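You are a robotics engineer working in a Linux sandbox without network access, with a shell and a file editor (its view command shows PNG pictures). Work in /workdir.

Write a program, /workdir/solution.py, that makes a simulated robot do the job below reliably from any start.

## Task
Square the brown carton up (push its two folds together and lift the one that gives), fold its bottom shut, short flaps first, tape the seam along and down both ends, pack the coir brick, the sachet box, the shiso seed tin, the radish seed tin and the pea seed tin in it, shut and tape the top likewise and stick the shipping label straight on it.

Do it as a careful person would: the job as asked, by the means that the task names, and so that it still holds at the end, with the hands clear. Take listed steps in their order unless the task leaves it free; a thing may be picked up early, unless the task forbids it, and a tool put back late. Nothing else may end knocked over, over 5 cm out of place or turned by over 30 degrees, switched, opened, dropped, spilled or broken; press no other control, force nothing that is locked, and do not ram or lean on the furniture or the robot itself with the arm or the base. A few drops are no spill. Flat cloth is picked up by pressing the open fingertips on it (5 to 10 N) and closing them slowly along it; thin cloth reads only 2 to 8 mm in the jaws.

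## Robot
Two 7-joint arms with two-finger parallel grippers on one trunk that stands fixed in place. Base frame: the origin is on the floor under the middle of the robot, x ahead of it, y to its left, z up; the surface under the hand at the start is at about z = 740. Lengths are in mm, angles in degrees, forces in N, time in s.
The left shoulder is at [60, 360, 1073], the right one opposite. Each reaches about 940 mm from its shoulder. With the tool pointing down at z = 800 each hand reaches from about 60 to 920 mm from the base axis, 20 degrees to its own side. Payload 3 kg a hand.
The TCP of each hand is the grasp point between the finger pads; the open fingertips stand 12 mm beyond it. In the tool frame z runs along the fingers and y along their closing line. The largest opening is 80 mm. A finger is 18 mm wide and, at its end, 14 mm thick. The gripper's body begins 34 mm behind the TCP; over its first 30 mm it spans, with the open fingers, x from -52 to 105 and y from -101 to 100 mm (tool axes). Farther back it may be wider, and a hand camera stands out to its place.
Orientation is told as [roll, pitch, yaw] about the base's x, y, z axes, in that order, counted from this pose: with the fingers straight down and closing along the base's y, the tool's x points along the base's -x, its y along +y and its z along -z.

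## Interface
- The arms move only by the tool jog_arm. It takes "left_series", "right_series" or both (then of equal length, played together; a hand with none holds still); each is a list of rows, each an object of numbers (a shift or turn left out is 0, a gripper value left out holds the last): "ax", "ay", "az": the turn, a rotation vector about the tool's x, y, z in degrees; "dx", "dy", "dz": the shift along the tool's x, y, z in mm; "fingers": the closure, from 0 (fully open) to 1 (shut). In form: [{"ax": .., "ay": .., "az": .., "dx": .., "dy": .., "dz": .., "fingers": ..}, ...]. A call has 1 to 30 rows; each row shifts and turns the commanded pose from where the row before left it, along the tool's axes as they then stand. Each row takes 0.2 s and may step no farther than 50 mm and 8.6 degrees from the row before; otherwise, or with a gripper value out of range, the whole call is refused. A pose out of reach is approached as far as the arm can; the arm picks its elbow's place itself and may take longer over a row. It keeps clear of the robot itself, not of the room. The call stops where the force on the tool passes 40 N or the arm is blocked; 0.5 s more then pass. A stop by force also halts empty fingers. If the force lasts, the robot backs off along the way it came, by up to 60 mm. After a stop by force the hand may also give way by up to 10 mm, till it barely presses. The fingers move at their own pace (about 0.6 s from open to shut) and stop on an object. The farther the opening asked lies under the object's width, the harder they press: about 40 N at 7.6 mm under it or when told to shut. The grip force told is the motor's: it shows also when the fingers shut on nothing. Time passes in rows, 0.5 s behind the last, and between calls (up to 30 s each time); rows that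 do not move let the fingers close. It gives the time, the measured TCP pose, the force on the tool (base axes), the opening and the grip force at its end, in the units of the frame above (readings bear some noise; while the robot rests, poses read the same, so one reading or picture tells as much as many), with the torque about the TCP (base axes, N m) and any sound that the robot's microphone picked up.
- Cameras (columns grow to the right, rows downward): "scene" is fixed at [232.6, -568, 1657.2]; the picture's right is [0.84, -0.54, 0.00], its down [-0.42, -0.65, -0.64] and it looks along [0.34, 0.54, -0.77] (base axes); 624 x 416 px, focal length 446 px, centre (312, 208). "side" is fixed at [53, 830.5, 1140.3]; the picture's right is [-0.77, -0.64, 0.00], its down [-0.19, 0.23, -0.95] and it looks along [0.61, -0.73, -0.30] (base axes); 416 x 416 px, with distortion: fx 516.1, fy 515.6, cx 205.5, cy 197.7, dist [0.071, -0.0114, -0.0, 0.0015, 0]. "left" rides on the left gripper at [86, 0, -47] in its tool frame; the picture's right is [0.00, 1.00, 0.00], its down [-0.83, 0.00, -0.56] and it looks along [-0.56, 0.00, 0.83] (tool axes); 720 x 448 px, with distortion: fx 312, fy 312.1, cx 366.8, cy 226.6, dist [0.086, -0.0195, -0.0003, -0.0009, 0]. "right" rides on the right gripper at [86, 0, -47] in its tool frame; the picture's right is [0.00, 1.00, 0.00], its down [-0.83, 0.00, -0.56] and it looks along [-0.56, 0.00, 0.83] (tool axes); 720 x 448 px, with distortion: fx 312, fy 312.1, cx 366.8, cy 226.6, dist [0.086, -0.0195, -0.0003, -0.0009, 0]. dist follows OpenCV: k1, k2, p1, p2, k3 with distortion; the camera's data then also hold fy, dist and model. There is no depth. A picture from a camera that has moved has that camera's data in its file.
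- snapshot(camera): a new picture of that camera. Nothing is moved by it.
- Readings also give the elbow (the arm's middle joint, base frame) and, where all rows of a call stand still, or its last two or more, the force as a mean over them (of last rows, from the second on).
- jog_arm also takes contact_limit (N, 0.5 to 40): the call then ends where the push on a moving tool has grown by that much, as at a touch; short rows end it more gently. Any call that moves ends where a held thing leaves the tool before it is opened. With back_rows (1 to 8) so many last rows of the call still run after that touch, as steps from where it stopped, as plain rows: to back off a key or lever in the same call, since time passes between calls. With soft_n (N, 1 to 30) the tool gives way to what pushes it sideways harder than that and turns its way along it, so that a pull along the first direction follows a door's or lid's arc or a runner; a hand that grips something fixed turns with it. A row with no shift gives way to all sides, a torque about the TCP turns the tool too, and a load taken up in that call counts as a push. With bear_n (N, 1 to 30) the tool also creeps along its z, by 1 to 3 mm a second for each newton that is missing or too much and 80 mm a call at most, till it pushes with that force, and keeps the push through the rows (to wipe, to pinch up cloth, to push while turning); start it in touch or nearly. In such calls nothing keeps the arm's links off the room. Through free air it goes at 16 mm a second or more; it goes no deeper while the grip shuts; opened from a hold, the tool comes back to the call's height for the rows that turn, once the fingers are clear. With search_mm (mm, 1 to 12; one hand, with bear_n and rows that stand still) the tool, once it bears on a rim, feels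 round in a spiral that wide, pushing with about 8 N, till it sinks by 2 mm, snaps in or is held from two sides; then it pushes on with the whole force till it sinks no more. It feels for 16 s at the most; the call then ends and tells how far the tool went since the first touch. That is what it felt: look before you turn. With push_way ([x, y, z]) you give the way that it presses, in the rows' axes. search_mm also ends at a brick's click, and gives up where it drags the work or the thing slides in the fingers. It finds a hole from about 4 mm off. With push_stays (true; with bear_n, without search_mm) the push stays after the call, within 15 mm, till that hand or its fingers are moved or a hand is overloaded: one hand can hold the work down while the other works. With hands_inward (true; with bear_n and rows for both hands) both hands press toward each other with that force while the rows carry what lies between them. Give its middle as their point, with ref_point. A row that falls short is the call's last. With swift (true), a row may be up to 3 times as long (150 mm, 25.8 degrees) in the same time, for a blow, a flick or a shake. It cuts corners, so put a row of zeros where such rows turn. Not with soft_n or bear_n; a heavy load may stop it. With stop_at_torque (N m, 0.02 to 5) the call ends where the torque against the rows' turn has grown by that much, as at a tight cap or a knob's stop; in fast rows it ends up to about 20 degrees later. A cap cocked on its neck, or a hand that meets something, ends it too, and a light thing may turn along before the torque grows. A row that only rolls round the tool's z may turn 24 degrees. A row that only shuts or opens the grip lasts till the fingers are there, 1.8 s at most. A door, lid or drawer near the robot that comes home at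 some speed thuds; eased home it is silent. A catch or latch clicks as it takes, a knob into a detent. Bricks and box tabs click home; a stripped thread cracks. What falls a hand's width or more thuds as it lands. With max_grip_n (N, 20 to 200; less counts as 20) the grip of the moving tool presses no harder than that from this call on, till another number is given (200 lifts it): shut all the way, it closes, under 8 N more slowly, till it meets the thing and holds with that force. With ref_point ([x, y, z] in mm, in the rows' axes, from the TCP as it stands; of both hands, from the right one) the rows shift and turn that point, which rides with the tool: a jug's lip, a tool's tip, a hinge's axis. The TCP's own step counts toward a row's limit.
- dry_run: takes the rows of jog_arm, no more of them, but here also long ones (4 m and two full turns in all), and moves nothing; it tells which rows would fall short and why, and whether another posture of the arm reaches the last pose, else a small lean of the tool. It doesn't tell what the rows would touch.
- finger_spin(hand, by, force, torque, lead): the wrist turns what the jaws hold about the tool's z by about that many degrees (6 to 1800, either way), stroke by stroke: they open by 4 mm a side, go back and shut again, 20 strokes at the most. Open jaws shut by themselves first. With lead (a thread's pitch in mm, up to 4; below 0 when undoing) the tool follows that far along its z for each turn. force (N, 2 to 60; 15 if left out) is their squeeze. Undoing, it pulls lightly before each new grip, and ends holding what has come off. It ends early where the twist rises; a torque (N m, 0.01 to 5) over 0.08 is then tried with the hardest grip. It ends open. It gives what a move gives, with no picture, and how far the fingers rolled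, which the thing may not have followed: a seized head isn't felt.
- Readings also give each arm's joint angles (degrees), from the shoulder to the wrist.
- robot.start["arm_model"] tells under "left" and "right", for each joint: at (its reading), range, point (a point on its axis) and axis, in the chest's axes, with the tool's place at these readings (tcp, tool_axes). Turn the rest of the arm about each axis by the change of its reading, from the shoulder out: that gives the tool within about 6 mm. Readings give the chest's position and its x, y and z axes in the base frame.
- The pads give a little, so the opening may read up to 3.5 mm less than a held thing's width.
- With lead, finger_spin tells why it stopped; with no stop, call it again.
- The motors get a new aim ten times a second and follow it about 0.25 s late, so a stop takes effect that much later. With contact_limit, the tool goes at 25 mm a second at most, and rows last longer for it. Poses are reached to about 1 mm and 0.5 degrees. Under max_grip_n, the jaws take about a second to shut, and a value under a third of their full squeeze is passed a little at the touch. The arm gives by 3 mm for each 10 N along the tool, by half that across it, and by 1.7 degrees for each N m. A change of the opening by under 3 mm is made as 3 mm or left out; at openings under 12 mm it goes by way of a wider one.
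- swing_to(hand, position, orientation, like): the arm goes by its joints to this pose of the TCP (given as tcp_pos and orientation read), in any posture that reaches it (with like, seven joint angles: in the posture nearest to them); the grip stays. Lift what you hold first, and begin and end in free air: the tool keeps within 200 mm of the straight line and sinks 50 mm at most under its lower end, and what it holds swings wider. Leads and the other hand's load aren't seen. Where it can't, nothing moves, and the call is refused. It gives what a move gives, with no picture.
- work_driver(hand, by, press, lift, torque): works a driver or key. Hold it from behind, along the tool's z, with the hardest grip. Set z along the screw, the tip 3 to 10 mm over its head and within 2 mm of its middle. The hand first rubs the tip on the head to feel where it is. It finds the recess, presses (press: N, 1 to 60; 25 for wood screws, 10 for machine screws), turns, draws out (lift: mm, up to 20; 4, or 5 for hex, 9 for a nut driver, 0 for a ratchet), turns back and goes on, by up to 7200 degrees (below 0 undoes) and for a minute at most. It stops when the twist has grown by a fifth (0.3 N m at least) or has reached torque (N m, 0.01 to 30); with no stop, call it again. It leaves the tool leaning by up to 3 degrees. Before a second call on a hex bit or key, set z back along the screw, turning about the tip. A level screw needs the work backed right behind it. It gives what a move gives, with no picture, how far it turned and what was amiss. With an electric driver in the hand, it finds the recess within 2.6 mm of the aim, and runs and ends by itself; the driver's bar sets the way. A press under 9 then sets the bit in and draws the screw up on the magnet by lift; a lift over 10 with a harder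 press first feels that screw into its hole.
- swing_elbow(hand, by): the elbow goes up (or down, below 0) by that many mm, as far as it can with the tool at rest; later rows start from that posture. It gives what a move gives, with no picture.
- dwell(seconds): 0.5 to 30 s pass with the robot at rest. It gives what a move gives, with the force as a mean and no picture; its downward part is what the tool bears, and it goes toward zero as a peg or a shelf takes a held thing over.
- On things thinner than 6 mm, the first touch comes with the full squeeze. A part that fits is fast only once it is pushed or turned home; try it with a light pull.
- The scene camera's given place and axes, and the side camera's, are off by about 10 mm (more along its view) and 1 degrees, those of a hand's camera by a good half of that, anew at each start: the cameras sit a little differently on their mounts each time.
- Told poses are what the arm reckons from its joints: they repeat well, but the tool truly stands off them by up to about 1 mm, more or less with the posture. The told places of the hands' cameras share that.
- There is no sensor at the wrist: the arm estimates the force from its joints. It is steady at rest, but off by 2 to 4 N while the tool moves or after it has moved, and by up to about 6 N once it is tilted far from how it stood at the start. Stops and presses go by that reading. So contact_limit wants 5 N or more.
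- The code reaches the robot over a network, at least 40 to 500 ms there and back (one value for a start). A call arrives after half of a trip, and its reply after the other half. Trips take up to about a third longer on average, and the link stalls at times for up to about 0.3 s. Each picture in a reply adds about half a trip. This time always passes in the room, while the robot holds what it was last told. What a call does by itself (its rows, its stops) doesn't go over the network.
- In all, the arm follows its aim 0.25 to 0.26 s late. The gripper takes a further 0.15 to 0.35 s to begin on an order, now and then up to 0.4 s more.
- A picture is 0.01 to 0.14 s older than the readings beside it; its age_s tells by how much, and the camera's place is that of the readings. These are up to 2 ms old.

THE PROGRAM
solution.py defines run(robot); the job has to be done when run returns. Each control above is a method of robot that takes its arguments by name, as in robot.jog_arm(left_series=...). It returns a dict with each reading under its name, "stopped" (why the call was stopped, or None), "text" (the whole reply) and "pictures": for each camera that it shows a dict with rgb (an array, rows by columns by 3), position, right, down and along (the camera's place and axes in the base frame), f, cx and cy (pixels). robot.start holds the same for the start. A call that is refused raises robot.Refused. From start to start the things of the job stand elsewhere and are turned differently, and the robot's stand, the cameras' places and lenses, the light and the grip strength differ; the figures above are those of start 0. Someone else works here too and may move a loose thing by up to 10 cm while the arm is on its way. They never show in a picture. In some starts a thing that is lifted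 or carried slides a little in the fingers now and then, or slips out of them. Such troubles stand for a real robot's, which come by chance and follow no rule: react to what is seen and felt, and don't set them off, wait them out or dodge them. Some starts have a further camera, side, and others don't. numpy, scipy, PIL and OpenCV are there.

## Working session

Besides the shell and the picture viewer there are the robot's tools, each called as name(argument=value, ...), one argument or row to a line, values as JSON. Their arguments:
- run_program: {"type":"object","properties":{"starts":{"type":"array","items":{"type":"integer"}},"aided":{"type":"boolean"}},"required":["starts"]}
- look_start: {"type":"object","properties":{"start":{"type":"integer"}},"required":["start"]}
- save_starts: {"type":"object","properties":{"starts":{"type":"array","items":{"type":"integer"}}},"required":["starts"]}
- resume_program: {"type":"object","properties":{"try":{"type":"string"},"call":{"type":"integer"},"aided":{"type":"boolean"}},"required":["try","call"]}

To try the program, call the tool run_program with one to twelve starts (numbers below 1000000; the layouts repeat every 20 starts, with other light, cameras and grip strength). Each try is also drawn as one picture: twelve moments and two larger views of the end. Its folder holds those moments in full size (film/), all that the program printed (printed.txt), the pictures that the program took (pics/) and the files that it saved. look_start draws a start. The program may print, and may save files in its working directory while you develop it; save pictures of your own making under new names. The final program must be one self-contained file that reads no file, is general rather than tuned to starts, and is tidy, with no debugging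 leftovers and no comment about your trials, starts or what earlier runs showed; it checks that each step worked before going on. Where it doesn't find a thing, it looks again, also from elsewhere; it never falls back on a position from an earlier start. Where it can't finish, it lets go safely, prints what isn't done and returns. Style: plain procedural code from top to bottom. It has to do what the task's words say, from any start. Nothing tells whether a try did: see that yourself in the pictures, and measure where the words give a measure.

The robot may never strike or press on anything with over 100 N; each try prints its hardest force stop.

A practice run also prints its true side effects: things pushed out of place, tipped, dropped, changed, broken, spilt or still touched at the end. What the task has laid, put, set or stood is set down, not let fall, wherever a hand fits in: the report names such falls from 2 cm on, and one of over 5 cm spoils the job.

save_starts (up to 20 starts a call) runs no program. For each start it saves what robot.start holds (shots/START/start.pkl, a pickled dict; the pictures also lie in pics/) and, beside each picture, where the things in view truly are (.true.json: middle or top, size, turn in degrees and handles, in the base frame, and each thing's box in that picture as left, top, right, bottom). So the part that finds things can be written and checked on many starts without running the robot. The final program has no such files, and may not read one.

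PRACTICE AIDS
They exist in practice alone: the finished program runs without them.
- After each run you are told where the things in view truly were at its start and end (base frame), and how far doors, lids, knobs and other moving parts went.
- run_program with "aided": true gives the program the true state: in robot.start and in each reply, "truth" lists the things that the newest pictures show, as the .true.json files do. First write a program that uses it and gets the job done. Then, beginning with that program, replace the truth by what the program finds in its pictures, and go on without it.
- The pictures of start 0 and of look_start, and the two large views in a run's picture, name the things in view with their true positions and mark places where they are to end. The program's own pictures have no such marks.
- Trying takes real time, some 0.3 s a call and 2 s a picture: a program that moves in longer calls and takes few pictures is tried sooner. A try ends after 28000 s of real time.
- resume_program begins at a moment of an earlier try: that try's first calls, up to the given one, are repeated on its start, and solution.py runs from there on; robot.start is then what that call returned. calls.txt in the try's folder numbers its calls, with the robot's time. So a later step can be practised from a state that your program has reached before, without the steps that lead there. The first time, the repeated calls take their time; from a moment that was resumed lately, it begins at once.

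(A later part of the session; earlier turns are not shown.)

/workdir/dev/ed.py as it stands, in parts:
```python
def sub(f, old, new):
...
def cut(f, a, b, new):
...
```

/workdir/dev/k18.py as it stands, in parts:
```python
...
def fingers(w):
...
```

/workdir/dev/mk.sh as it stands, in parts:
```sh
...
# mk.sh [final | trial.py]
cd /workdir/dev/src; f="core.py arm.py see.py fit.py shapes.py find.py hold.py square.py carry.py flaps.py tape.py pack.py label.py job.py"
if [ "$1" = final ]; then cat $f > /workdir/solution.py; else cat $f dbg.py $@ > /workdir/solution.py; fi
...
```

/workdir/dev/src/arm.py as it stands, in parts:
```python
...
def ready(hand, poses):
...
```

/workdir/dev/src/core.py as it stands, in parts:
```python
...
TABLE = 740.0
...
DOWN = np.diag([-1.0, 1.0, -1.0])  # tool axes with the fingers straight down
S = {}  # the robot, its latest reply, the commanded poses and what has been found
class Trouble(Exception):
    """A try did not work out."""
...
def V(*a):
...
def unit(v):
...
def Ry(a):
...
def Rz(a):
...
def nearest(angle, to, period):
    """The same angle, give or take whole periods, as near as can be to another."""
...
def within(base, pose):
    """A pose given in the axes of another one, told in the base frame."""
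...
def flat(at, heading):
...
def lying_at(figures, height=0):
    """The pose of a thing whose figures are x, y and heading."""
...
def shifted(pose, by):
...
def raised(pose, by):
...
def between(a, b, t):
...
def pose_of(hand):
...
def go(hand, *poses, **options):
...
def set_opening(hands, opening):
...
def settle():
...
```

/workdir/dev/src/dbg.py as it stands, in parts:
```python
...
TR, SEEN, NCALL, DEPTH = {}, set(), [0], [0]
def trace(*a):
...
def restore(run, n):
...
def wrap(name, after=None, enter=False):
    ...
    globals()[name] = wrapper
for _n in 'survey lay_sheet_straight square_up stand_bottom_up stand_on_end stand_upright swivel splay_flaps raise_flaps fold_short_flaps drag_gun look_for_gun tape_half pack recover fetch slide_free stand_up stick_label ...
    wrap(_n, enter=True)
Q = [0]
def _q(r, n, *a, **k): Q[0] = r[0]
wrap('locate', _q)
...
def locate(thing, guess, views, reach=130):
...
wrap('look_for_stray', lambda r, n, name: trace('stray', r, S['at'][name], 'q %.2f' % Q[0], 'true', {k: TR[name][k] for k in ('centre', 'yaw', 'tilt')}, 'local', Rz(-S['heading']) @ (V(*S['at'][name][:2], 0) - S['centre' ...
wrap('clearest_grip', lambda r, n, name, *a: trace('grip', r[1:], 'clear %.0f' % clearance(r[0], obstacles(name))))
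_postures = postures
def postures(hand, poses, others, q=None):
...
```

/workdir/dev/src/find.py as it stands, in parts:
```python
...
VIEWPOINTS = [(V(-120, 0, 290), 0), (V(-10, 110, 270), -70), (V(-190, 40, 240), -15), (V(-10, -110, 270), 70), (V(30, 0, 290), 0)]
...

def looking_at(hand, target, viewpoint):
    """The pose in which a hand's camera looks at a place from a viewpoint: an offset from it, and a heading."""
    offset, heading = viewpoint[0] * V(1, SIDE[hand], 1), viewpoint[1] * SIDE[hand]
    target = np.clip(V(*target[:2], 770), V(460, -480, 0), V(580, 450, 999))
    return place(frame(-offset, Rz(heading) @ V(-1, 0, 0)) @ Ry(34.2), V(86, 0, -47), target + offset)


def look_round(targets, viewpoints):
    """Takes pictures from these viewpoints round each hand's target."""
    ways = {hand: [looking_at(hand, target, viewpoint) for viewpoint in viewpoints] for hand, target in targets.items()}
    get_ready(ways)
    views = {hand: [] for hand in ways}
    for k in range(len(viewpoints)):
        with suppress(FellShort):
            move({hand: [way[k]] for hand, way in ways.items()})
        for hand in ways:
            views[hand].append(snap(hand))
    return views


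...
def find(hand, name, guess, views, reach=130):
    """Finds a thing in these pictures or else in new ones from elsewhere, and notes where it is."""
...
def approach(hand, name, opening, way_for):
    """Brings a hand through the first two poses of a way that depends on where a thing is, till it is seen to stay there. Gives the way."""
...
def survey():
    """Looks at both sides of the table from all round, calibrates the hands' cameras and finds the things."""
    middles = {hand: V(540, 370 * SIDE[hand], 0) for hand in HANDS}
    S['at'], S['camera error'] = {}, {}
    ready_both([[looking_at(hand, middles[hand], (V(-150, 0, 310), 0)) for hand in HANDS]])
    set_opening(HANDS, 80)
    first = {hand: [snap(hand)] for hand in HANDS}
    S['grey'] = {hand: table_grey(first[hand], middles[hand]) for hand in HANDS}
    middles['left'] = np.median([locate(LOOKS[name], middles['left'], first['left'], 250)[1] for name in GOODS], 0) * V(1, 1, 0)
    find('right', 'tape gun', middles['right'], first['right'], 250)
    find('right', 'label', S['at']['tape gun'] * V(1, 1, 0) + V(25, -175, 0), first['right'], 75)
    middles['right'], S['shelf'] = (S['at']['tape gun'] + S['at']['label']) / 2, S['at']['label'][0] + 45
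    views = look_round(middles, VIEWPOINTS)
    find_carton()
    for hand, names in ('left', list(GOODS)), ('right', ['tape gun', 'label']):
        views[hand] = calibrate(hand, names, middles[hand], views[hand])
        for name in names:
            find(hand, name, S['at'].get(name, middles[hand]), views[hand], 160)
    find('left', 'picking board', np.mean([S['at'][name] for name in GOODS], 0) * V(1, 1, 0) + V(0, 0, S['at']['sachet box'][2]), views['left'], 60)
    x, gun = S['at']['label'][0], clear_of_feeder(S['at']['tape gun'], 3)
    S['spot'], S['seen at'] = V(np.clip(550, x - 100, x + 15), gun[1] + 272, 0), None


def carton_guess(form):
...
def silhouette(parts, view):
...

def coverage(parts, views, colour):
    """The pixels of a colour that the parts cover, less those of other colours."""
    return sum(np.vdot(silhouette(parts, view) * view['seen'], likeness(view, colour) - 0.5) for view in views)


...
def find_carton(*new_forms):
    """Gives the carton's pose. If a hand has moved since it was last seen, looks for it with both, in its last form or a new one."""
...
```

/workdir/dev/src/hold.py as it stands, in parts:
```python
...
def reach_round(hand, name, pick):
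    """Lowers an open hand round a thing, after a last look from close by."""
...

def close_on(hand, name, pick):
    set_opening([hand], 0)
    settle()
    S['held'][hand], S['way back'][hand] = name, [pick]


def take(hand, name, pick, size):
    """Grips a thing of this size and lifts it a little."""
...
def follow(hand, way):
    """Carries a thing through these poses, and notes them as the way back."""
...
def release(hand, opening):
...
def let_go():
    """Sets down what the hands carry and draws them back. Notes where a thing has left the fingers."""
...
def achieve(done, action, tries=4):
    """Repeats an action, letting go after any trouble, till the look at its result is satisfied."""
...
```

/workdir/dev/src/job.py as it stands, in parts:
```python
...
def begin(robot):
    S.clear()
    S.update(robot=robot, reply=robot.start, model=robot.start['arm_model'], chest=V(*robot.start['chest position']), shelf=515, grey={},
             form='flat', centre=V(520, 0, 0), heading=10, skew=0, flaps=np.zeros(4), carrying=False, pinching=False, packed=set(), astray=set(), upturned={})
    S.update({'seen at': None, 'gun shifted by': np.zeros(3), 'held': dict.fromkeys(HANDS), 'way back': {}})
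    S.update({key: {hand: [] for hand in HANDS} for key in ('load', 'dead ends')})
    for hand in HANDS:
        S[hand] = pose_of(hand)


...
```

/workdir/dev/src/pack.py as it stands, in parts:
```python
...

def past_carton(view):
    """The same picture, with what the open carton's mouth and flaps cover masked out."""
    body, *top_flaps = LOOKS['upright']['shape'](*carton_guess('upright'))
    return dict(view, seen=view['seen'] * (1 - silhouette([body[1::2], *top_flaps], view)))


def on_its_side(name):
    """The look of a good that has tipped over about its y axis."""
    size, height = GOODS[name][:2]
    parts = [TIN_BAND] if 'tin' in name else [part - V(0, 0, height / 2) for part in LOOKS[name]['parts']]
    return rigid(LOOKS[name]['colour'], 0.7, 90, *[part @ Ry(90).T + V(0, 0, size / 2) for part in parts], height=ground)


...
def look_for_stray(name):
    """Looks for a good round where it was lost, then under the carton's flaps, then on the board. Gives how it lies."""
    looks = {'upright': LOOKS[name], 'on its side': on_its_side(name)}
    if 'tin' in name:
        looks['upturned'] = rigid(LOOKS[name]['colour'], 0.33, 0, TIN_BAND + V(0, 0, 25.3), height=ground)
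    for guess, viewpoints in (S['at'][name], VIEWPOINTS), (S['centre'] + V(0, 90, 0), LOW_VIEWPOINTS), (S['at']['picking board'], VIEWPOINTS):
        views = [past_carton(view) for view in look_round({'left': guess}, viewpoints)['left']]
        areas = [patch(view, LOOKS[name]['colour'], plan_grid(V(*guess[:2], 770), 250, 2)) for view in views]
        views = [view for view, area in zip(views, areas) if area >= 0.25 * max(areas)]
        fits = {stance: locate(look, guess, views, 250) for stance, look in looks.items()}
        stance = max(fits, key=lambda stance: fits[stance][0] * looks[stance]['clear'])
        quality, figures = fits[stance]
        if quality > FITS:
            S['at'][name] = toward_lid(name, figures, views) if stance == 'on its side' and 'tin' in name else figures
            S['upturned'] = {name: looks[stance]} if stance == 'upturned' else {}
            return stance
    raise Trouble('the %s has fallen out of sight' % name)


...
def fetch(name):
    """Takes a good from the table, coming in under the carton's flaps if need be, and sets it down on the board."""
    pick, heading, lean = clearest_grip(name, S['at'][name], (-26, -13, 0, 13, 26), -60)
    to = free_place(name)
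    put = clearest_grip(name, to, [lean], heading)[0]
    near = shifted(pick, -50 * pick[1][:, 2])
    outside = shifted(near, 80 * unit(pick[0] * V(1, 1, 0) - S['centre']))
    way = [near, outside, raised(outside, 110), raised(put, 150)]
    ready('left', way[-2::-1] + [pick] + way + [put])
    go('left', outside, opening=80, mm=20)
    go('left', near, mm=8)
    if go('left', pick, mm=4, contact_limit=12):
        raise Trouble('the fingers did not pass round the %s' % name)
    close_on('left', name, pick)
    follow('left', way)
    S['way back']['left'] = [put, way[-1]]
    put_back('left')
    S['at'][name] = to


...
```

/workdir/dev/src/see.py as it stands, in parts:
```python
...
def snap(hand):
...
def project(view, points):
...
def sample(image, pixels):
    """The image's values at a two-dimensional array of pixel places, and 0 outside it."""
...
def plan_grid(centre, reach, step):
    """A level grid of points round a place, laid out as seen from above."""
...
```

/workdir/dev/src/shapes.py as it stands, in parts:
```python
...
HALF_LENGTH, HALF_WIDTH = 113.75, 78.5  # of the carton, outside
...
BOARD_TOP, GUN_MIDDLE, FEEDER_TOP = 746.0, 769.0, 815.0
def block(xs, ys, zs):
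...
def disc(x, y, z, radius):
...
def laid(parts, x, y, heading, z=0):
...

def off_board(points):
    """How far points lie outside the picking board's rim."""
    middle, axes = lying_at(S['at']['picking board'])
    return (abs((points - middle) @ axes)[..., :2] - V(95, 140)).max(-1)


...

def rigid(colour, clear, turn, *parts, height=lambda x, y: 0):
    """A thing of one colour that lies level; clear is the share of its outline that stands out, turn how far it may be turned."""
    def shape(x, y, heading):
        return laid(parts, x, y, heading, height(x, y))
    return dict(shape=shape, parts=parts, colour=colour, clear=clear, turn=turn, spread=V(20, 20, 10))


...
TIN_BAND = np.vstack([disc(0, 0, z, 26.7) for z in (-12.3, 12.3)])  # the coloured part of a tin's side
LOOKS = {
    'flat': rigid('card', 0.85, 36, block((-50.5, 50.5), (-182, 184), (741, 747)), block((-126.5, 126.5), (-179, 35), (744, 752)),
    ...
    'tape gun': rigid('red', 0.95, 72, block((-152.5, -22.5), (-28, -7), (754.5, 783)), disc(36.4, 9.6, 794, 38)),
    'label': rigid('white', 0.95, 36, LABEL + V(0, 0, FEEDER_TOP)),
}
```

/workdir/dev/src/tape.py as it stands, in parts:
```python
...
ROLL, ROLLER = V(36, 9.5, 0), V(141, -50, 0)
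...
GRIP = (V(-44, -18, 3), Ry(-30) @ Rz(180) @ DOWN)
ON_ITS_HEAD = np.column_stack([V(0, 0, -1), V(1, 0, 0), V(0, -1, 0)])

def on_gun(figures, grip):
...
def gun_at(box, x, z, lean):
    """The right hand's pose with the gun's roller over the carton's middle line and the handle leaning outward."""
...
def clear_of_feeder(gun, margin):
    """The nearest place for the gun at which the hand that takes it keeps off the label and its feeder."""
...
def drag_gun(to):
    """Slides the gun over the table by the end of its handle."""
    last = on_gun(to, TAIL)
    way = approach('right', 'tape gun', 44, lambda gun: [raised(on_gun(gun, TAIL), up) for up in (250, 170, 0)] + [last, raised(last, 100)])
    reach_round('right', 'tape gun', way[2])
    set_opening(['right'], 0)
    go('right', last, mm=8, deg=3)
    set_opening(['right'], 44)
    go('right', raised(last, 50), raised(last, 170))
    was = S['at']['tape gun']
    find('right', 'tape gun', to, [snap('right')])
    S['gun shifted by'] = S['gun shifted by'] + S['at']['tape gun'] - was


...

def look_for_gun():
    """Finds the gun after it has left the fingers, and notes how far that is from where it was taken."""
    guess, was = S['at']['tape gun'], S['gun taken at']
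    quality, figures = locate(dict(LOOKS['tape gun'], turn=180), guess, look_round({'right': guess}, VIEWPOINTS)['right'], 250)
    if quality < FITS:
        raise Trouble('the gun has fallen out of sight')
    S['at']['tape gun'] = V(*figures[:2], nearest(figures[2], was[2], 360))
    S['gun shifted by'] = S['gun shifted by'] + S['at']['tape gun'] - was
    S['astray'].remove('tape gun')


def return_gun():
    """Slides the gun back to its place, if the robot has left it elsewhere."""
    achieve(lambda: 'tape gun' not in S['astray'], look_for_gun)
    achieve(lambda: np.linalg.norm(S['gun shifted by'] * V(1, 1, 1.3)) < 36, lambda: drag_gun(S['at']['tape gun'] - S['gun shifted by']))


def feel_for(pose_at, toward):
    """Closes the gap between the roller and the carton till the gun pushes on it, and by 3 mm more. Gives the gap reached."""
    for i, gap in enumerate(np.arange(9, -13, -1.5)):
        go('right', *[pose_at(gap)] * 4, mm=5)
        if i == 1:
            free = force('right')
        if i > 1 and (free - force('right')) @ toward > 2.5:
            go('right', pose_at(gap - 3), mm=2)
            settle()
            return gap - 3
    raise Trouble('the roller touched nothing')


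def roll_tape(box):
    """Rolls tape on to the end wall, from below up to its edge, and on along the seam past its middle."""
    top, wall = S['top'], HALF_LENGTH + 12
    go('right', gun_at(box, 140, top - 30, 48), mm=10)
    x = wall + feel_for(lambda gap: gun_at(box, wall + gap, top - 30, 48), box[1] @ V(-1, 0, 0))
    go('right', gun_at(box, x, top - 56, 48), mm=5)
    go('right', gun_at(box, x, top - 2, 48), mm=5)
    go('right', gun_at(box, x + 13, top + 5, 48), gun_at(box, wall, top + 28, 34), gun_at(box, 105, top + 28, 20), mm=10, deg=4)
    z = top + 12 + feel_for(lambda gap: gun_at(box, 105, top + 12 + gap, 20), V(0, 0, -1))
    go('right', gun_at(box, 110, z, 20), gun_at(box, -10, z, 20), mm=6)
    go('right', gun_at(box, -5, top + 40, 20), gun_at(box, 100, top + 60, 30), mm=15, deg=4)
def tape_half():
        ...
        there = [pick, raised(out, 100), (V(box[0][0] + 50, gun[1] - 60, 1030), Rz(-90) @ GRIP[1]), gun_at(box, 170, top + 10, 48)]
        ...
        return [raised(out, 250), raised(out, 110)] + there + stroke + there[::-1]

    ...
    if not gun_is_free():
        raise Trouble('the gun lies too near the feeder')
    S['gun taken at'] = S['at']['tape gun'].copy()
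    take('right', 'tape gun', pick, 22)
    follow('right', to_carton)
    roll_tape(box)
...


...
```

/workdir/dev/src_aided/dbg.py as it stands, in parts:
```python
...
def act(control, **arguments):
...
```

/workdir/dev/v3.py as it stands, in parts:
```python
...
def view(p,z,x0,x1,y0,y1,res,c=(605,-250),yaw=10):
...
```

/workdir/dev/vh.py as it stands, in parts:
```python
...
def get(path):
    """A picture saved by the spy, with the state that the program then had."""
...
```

```bash
cd /workdir/runs; cat 125_start411/log.txt | cut -c1-250; cd ../dev; python3 mont.py 4 0.6 $(ls ../runs/125_start411/pics/*scene.png | tail -16)
```

```text
#278 [ 606.  -322.4   12.8]
#282 tight right -29/6
#297 gripped [ 483.2 -368.8  769. ] F [ 3.  -1.5 -0.9] w 21.8 19.6 ([606.0, -324.0, 769.0], 12.0, 0, [[518.0, -361.0, 769.0]]) True
#301 slope 10 [ 492.2 -366.7  817.2] F [ 0.8  1.3 -5.5] w 21.8 19.6 ([612.0, -322.0, 794.0], 13.0, 10, [[526.0, -359.0, 811.0]]) True
#305 slope 20 [ 509.3 -362.8  863. ] F [ 2.1  0.1 -2.9] w 21.8 19.0 ([623.0, -320.0, 818.0], 13.0, 20, [[541.0, -356.0, 850.0]]) True
#309 slope 40 [ 565.2 -350.1  942.2] F [-0.5 -0.1 -3.5] w 21.8 18.9 ([656.0, -313.0, 857.0], 13.0, 41, [[590.0, -345.0, 918.0]]) True
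#313 slope 60 [ 644.2 -332.2  997. ] F [ 1.1 -0.3 -4.6] w 21.8 22.7 ([700.0, -302.0, 883.0], 13.0, 60, [[659.0, -330.0, 964.0]]) True
#317 slope 80 [ 736.7 -311.2 1020.8] F [ 0.2 -1.8 -5.5] w 21.8 22.0 ([774.0, -285.0, 899.0], 14.0, 69, [[745.0, -310.0, 986.0]]) True
#321 up [ 736.7 -311.2 1060.8] F [ 1.2 -0.1 -4.8] w 21.8 21.8 ([774.0, -286.0, 939.0], 13.0, 69, [[746.0, -311.0, 1026.0]]) True
#325 lean -15 [ 736.7 -311.2 1060.8] F [ 0.8 -0.5 -4.4] w 21.8 21.9 ([785.0, -284.0, 942.0], 13.0, 64, [[749.0, -310.0, 1026.0]]) True
#329 lean -30 [ 736.7 -311.2 1060.8] F [ 3.3 -1.2 -4.9] w 21.8 21.4 ([790.0, -283.0, 944.0], 13.0, 62, [[750.0, -310.0, 1026.0]]) True
#333 lean -45 [ 736.7 -311.2 1060.8] F [ 2.7  0.  -2.8] w 21.8 21.9 ([787.0, -284.0, 940.0], 13.0, 63, [[750.0, -310.0, 1023.0]]) True
#337 down [ 644.2 -332.2  997. ] F [ 1.   0.4 -0.9] w 21.8 22.0 ([698.0, -304.0, 882.0], 12.0, 61, [[658.0, -330.0, 965.0]]) True
#341 slope 45 [ 583.1 -346.1  958.5] F [ 0.1 -0.2  0.8] w 21.8 19.5 ([668.0, -311.0, 863.0], 12.0, 44, [[607.0, -342.0, 929.0]]) True
#345 slope 30 [ 533.9 -357.2  905.1] F [ 1.2 -1.2  0.4] w 21.8 22.3 ([642.0, -316.0, 836.0], 12.0, 29, [[566.0, -351.0, 882.0]]) True
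#346 ['right hand out of reach, approached as far as the arm can: row 4 (row 4: the arm would meet the other arm; short by 7.0 mm and 1.0 degrees)']
#346 CRASH                                    ~~~~~^^
  File "solution.py", line 1805, in trial
    for s in (45, 30, 15, 0): go('right', tail(s, -0.75 * s), mm=8); tg('slope %d' % s)
                              ~~^^^^^^^^^^^^^^^^^^^^^^^^^^^^^^^^^^^
  File "solution.py", line 189, in go
    return move({hand: poses}, **options)
  File "solution.py", line 179, in move
    raise FellShort('a hand fell short of its aim')
<run_path>.FellShort: a hand fell short of its aim

#346 END t=569 cpu 2
```

View /tmp/m.png

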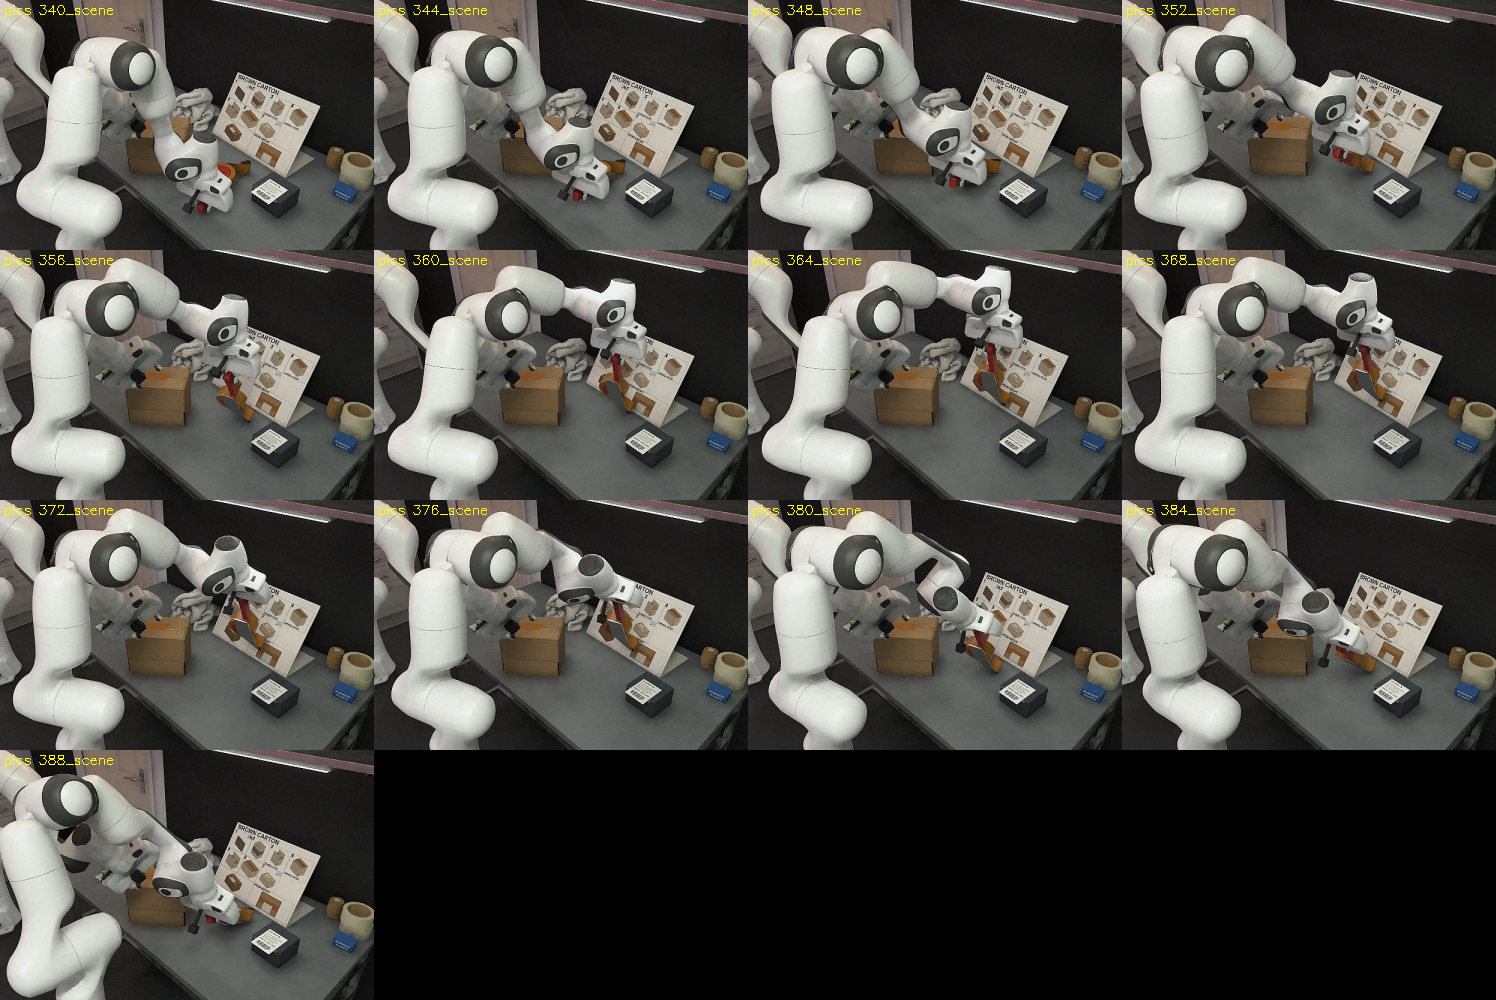

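```bash
cd /workdir/dev; cat > /tmp/a.py <<'E'
import sys; sys.path.insert(0,'/workdir/dev')
from vh import *
S['upturned']={}
ims=[]
for run,g,ks in (('122_start406',V(747,-311,149),(369,371,375)),('122_start411',V(756,-384,121),(346,348,352))):
    row=[]
    for k in ks:
        v=get('/workdir/runs/%s/p0%dr_look_round.pkl'%(run,k))
        G=plan_grid(V(0,0,794),170,0.6)[:,120:-120] @ Rz(g[2]).T+V(*g[:2],0)
        im=np.clip(sample(v['rgb'],project(v,G)),0,255).astype(np.uint8)[:,:,::-1].copy()
        for d in range(-160,161,20):
            i=int((d+170)/.6); cv2.line(im,(0,i),(600,i),(0,255,255) if d==0 else (90,160,90),1)
            cv2.line(im,(i-120,0),(i-120,600),(0,255,255) if d==0 else (90,160,90),1)
        row.append(im)
    ims.append(np.hstack(row))
cv2.imwrite('/tmp/m.png',np.vstack(ims))
E
python3 /tmp/a.py
```

```text
(no output)
```

View /tmp/m.png

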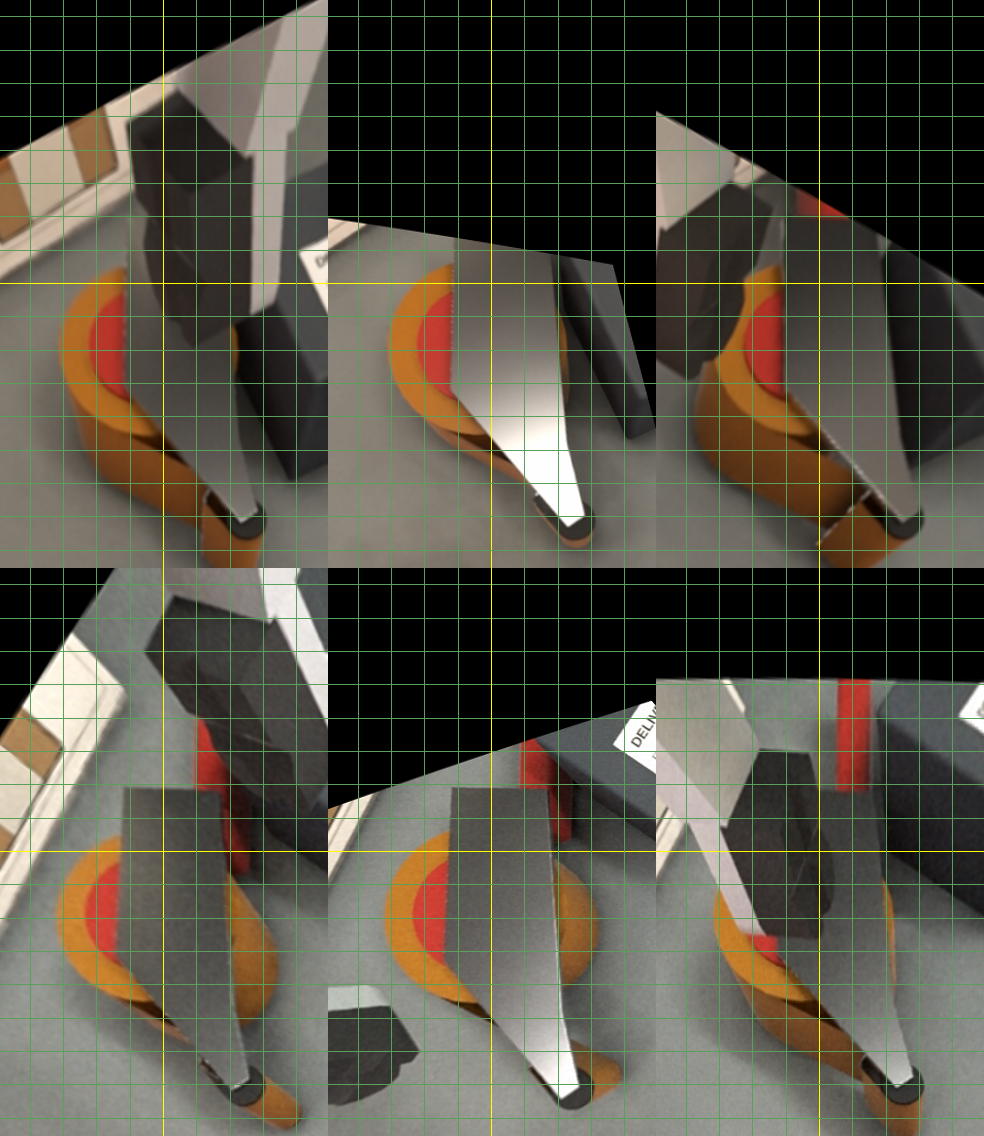

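```bash
cd /workdir/dev; cat > e34.py <<'E'
from ed import *
sub('shapes.py', '''def off_board(points):
    """How far points lie outside the picking board's rim."""
    middle, axes = lying_at(S['at']['picking board'])
    return (abs((points - middle) @ axes)[..., :2] - V(95, 140)).max(-1)
''', '''def outside(points, pose, *halves):
    """How far points lie outside a rectangle or a box round a pose."""
    return (abs((points - pose[0]) @ pose[1])[..., :len(halves)] - halves).max(-1)


def off_board(points):
    return outside(points, lying_at(S['at']['picking board']), 95, 140)
''')
sub('shapes.py', '''    'label': rigid(''', '''    'upturned gun': rigid('red', 0.8, 180, block((-152.5, -40), (7, 28), (749, 778)), HUB[HUB[:, 1] < -22], height=lambda x, y: 0),
    'label': rigid('''.replace(', height=lambda x, y: 0', ''))
sub('shapes.py', '''LOOKS = {''', '''HUB = disc(36.4, -9.6, 792, 35.5)  # of the gun, when its side plate is on top and covers most of it
LOOKS = {''')
sub('find.py', '''def looking_at(hand, target, viewpoint):''', '''def looking_at(hand, target, viewpoint, farthest=580):''')
sub('find.py', 'V(580, 450, 999))', 'V(farthest, 450, 999))')
sub('find.py', 'def look_round(targets, viewpoints):', 'def look_round(targets, viewpoints, farthest=580):')
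sub('find.py', 'looking_at(hand, target, viewpoint) for viewpoint in viewpoints]', 'looking_at(hand, target, viewpoint, farthest) for viewpoint in viewpoints]')
sub('find.py', '''    S['spot'], S['seen at'] = V(np.clip(550, x - 100, x + 15), gun[1] + 272, 0), None
''', '''    S['spot'], S['gun home'], S['seen at'] = V(np.clip(550, x - 100, x + 15), gun[1] + 272, 0), S['at']['tape gun'].copy(), None
''')
sub('find.py', '''def coverage(parts''', '''def past(parts, view):
    """The same picture, with what these parts cover masked out."""
    return dict(view, seen=view['seen'] * (1 - silhouette(parts, view)))


def carton_top():
    body, *top_flaps = LOOKS[S['form']]['shape'](*carton_guess(S['form']))
    return [body[1::2], *top_flaps]


def coverage(parts''')
cut('pack.py', 'def past_carton', 'def on_its_side', '')
sub('pack.py', 'past_carton(view) for', 'past(carton_top(), view) for')
sub('pack.py', '''    outside = shifted(near, 80 * unit(pick[0] * V(1, 1, 0) - S['centre']))
    way = [near, outside, raised(outside, 110), raised(put, 150)]''', '''    clear = shifted(near, 80 * unit(pick[0] * V(1, 1, 0) - S['centre']))
    way = [near, clear, raised(clear, 110), raised(put, 150)]''')
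sub('pack.py', "go('left', outside, opening", "go('left', clear, opening")
sub('job.py', "'gun shifted by': np.zeros(3), ", "")
sub('tape.py', '''    was = S['at']['tape gun']
    find('right', 'tape gun', to, [snap('right')])
    S['gun shifted by'] = S['gun shifted by'] + S['at']['tape gun'] - was
''', '''    find('right', 'tape gun', to, [snap('right')])
''')
sub('tape.py', '''    S['gun taken at'] = S['at']['tape gun'].copy()
''', '')
cut('tape.py', 'def look_for_gun', 'def feel_for', '''def look_for_gun():
    """Finds the gun after it has left the fingers. Gives 1 if it lies on its side plate, or -1 if that is on top."""
    guess, feeder = V(*S['at']['label'][:2], 0) + V(40, 170, 0), laid([block((-20, 92), (-60, 60), (FEEDER_TOP,))], *S['at']['label'])
    views = [past(carton_top() + feeder, view) for view in look_round({'right': guess}, VIEWPOINTS[:4], guess[0])['right']]
    looks = {1: dict(LOOKS['tape gun'], turn=180), -1: LOOKS['upturned gun']}
    quality, figures, side = max([(*locate(look, guess, views, 250), side) for side, look in looks.items()], key=lambda found: found[0])
    if quality < 0.3:
        raise Trouble('the gun has fallen out of sight')
    S['at']['tape gun'], S['upturned'] = V(*figures[:2], nearest(figures[2], 0, 360)), {'tape gun': looks[side]} if side < 0 else {}
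    return side


def crowding(points):
    """How deep points reach, in all, into a margin round the carton, the feeder and the leaflet."""
    carton = outside(points, flat(S['centre'], S['heading']), HALF_LENGTH, HALF_WIDTH, S['top'] + 50)
    feeder = outside(points, within(lying_at(S['at']['label']), flat(V(36, 0, 0), 0)), 56, 60, FEEDER_TOP)
    leaflet = S['at']['label'][0] + 180 + 0.4 * (points[:, 2] - TABLE) - points[:, 0]
    return np.maximum(24 - np.minimum.reduce([carton, feeder, leaflet]), 0).sum()


def gun_berth(side, heading):
    """The gun's figures as it lies in the open between the carton and the feeder, its head away from the robot or toward it."""
    if heading % 360:
        return V(*S['at']['label'][:2], heading) + V(-45, 185 - 18 * side, 0)
    return clear_of_feeder(S['gun home'], 3) + V(0, 0, heading)


def slide_gun(side):
    """Slides the gun to a berth under the fingertips, by the way that is least crowded."""
    def press(figures, end):
        return within(lying_at(figures), (V(36, 0, 806), Rz(-90 - end[2]) @ DOWN))

    def cost(way):
        points = [np.vstack([*laid([GUN_CORE * V(1, side, 1)], *at), within(press(at, way[-1]), flat(V(100, 0, -45), 0))[0]])
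                  for a, b in zip(way, way[1:]) for at in np.linspace(a, b, 8)]
        return crowding(np.vstack(points)) + 0.3 * abs(np.diff(way, axis=0)).sum()

    gun, detours = S['at']['tape gun'], np.random.default_rng(0).normal(0, (45, 35, 20), (120, 3))
    ends = [gun_berth(side, nearest(heading, gun[2], 360)) for heading in (0, 180)]
    _, halt, end = min([[gun, (gun + end) / 2 + detour, end] for end in ends for detour in detours], key=cost)
    way = [press(at, end) for a, b in ((gun, halt), (halt, end)) for at in np.linspace(a, b, 6)]
    ready('right', [raised(way[0], 200), *way[::2], raised(way[-1], 200)])
    go('right', raised(way[0], 70), opening=70, mm=20)
    go('right', raised(way[0], 6), mm=4, contact_limit=10)
    go('right', *[raised(pose, S['right'][0][2] - pose[0][2]) for pose in way[:1] * 8 + way], mm=8, deg=3, bear_n=14)
    S['right'] = pose_of('right')
    go('right', raised(way[-1], 50), raised(way[-1], 200), mm=20)


def by_the_tail(gun, side, slope):
    """The right hand's pose on the end of the gun's handle, while that slopes up from the head on the table."""
    at = V(150, -18 * side, 0) + Ry(slope) @ V(-278, 0, 25 + 4 * side)
    return within(lying_at(gun, TABLE), (at, Ry(20 - 0.7 * slope) @ Rz(90 - 90 * side) @ DOWN))


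def turn_gun(side):
    """Lets the gun swing down from a light grip on its handle's end, and lays it in its place on its side plate."""
    def way_for(gun):
        rise = [by_the_tail(gun, side, slope) for slope in range(0, 81, 10)]
        turns = [[rise[-1], (between(rise[-1], fall[0], 0.5)[0], Rz(heading) @ DOWN), fall[0]] for heading in (-90, 90)]
        turn = [] if side < 0 and abs(gun[2]) > 90 else max(turns, key=lambda way: postures('right', way, [S['left']] * 3)[1].min(1).max())[1:2]
        return [raised(rise[0], 230), raised(rise[0], 150), *rise, *turn, *fall]

    home = gun_berth(1, 0)
    fall = [raised(by_the_tail(home, 1, 62), 45)] + [by_the_tail(home, 1, slope) for slope in np.linspace(62, 0, 8)]
    pick, *way = approach('right', 'tape gun', 44, way_for)[2:]
    reach_round('right', 'tape gun', pick)
    close_on('right', 'tape gun', pick, max_grip_n=20)
    for pose in way:
        go('right', pose, mm=12, deg=4, max_grip_n=20)
        S['way back']['right'].append(pose)
    release('right', 44)
    go('right', raised(way[-1], 50), raised(way[-1], 170), max_grip_n=200)


def recover_gun():
    side = look_for_gun()
    gun = S['at']['tape gun']
    if (abs(gun - gun_berth(side, nearest(0, gun[2], 180))) > V(30, 16, 15)).any():
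        slide_gun(side)
    elif side < 0 or abs(gun[2]) > 90:
        turn_gun(side)
    else:
        S['astray'].remove('tape gun')


def return_gun():
    """Brings the gun back to its place, if it has been dropped or left elsewhere."""
    achieve(lambda: 'tape gun' not in S['astray'], recover_gun, 9)
    achieve(lambda: np.linalg.norm((S['at']['tape gun'] - S['gun home']) * V(1, 1, 1.3)) < 36, lambda: drag_gun(S['gun home']))


''')
sub('tape.py', '''ON_ITS_HEAD =''', '''GUN_CORE = np.vstack([np.linspace(V(-142, -18, 0), V(-20, -18, 0), 6), disc(*ROLL, 40)[::2], np.linspace(V(70, -25, 0), ROLLER, 4)]) + V(0, 0, GUN_MIDDLE)
ON_ITS_HEAD =''')
sub('hold.py', '''def close_on(hand, name, pick):
    set_opening([hand], 0)
    settle()
''', '''def close_on(hand, name, pick, max_grip_n=200):
    act('jog_arm', **{hand + '_series': [{'fingers': 1}]}, max_grip_n=max_grip_n)
    settle()
''')
sub('dbg.py', 'drag_gun look_for_gun', 'drag_gun look_for_gun slide_gun turn_gun')
sub('dbg.py', "wrap('clearest_grip'", "wrap('look_for_gun', lambda r, n: trace('gun', r, S['at']['tape gun'], 'q %.2f' % max(QS[-2:]), QS[-2:], 'true', 'red tape gun' in TR and {k: TR['red tape gun'][k] for k in ('centre', 'yaw', 'tilt')}, 'rel', S['at']['tape gun'] - S['at']['label'] * V(1, 1, 0)))\nwrap('clearest_grip'")
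sub('dbg.py', "def _q(r, n, *a, **k): Q[0] = r[0]", "QS = []\ndef _q(r, n, *a, **k): Q[0] = r[0]; QS.append(round(float(r[0]), 2))")
E
python3 e34.py; cat > src/t1.py <<'E'
def drop(k):
    """Carries the gun on its usual way and opens the fingers somewhere on it."""
    achieve(gun_is_free, lambda: drag_gun(clear_of_feeder(S['at']['tape gun'], 3)))
    box, top = find_carton(), S['top']
    def way_for(gun):
        pick = on_gun(gun, GRIP)
        out = shifted(pick, V(max(455 - pick[0][0], 0), 0, 0))
        there = [pick, raised(out, 100), (V(box[0][0] + 50, gun[1] - 60, 1030), Rz(-90) @ GRIP[1]), gun_at(box, 170, top + 10, 48), gun_at(box, 140, top - 30, 48), gun_at(box, 140, top + 5, 48)]
        return [raised(out, 250), raised(out, 110)] + there
    S['load']['right'] = [GRIP[1].T @ (at - GRIP[0]) for at in (V(36, 10, 0), V(115, -35, 0))]
    way = approach('right', 'tape gun', 44, way_for)[2:]
    take('right', 'tape gun', way[0], 22)
    i = int(k); follow('right', way[1:i + 1] + [between(way[i], way[i + 1], k - i)])
    set_opening(['right'], 40); settle(); set_opening(['right'], 0); settle()
    let_go(); find_carton()
def trial():
    restore(*FROM); S['seen at'] = None; S['gun home'] = S['at']['tape gun'].copy() - S['gun shifted by']; S['upturned'] = {}
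    for k in DROPS:
        trace('DROP', k)
        try: drop(k)
        except Trouble: let_go(); find_carton()
        return_gun()
FROM, DROPS = ('122_start411', 278), [3.0, 4.5, 2.0, 2.5]
E
./mk.sh t1.py
```

```text
ok
```

resume_program(
  try="122_start411",
  call=278,
  aided=true,
)

```text
start 411: the program ran to its end; ended at 828 s after 177 calls; force stops 1, the hardest at 40 N; side effects: none; picture: runs/126_start411/film.png
truly, at the start (base frame, mm): brown carton middle [582.0, 53.0, 742.0], turned -95.0 degrees; coir brick middle [579.0, 254.0, 763.0], turned 98.0 degrees; brown carton inside top [538.0, 56.0, 818.0], turned -95.0 degrees; sachet box middle [719.0, 265.0, 761.0], turned 91.0 degrees; shiso seed tin middle [733.0, 361.0, 766.0], turned 87.0 degrees; radish seed tin middle [642.0, 353.0, 766.0], turned 97.0 degrees; pea seed tin middle [550.0, 346.0, 766.0], turned 107.0 degrees; shipping label middle [660.0, -506.0, 815.0], turned -94.0 degrees; picking board middle [645.0, 305.0, 743.0], turned 95.0 degrees; brown carton back bottom flap middle [481.0, -89.0, 751.0], turned to 0.0 degrees (shut 90.0, open 0.0); brown carton right bottom flap middle [482.0, -125.0, 744.0], turned to -0.0 degrees (shut 90.0, open 0.0); brown carton front bottom flap middle [494.0, 60.0, 742.0], turned to 0.0 degrees (shut 90.0, open 0.0); brown carton left wall middle [585.0, 88.0, 748.0], turned to 2.0 degrees (shut 90.0, open 0.0); brown carton left bottom flap middle [501.0, 95.0, 748.0], turned to 0.0 degrees (shut 90.0, open 0.0); brown carton back wall middle [570.0, -97.0, 751.0], turned to 178.0 degrees (shut 90.0, open 0.0); brown carton right wall middle [567.0, -132.0, 744.0], turned to 2.0 degrees (shut 90.0,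 open 0.0)
truly, at the end (base frame, mm): brown carton middle [466.0, -60.0, 866.0], turned -44.0 degrees; coir brick middle [579.0, 254.0, 763.0], turned 98.0 degrees; brown carton inside top [519.0, -5.0, 911.0], turned -44.0 degrees; sachet box middle [719.0, 265.0, 761.0], turned 91.0 degrees; shiso seed tin middle [733.0, 361.0, 766.0], turned 87.0 degrees; radish seed tin middle [642.0, 353.0, 766.0], turned 97.0 degrees; pea seed tin middle [550.0, 346.0, 766.0], turned 107.0 degrees; shipping label middle [590.0, -501.0, 815.0], turned -51.0 degrees; brown carton left bottom flap middle [467.0, 44.0, 913.0], turned to 89.9 degrees (shut 90.0, open 0.0); brown carton back bottom flap middle [549.0, 20.0, 917.0], turned to 90.1 degrees (shut 90.0, open 0.0); red tape gun middle [576.0, -264.0, 789.0], turned 14.0 degrees; brown carton back wall middle [576.0, 47.0, 866.0], turned to 91.5 degrees (shut 90.0, open 0.0); brown carton left wall middle [441.0, 72.0, 866.0], turned to 88.5 degrees (shut 90.0, open 0.0); brown carton front bottom flap middle [492.0, -33.0, 917.0], turned to 90.2 degrees (shut 90.0, open 0.0); brown carton right bottom flap middle [574.0, -57.0, 913.0], turned to 89.9 degrees (shut 90.0, open 0.0); brown carton right wall middle [601.0, -84.0, 866.0], turned to 88.5 degrees (shut 90.0, open 0.0)
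truly, parts that move: brown carton back bottom flap turns from 90 (shut) to 0 (open) degrees: 0 at the start, 0 to 90.2 on the way, 90.1 at the end; brown carton right bottom flap turns from 90 (shut) to 0 (open) degrees: -0 at the start, -0 to 90 on the way, 89.9 at the end; brown carton front bottom flap turns from 90 (shut) to 0 (open) degrees: 0 at the start, 0 to 90.3 on the way, 90.2 at the end; brown carton left wall turns from 90 (shut) to 0 (open) degrees: 2 at the start, 2 to 88.5 on the way, 88.5 at the end; brown carton left bottom flap turns from 90 (shut) to 0 (open) degrees: 0 at the start, 0 to 90 on the way, 89.9 at the end; brown carton back wall turns from 90 (shut) to 0 (open) degrees: 178 at the start, 91.5 to 178 on the way, 91.5 at the end; brown carton right wall turns from 90 (shut) to 0 (open) degrees: 2 at the start, 2 to 88.5 on the way, 88.5 at the end; brown carton right top flap turns from 90 (shut) to 0 (open) degrees: 0.1 at the start, 0.1 to 1.3 on the way, 1.3 at the end
```

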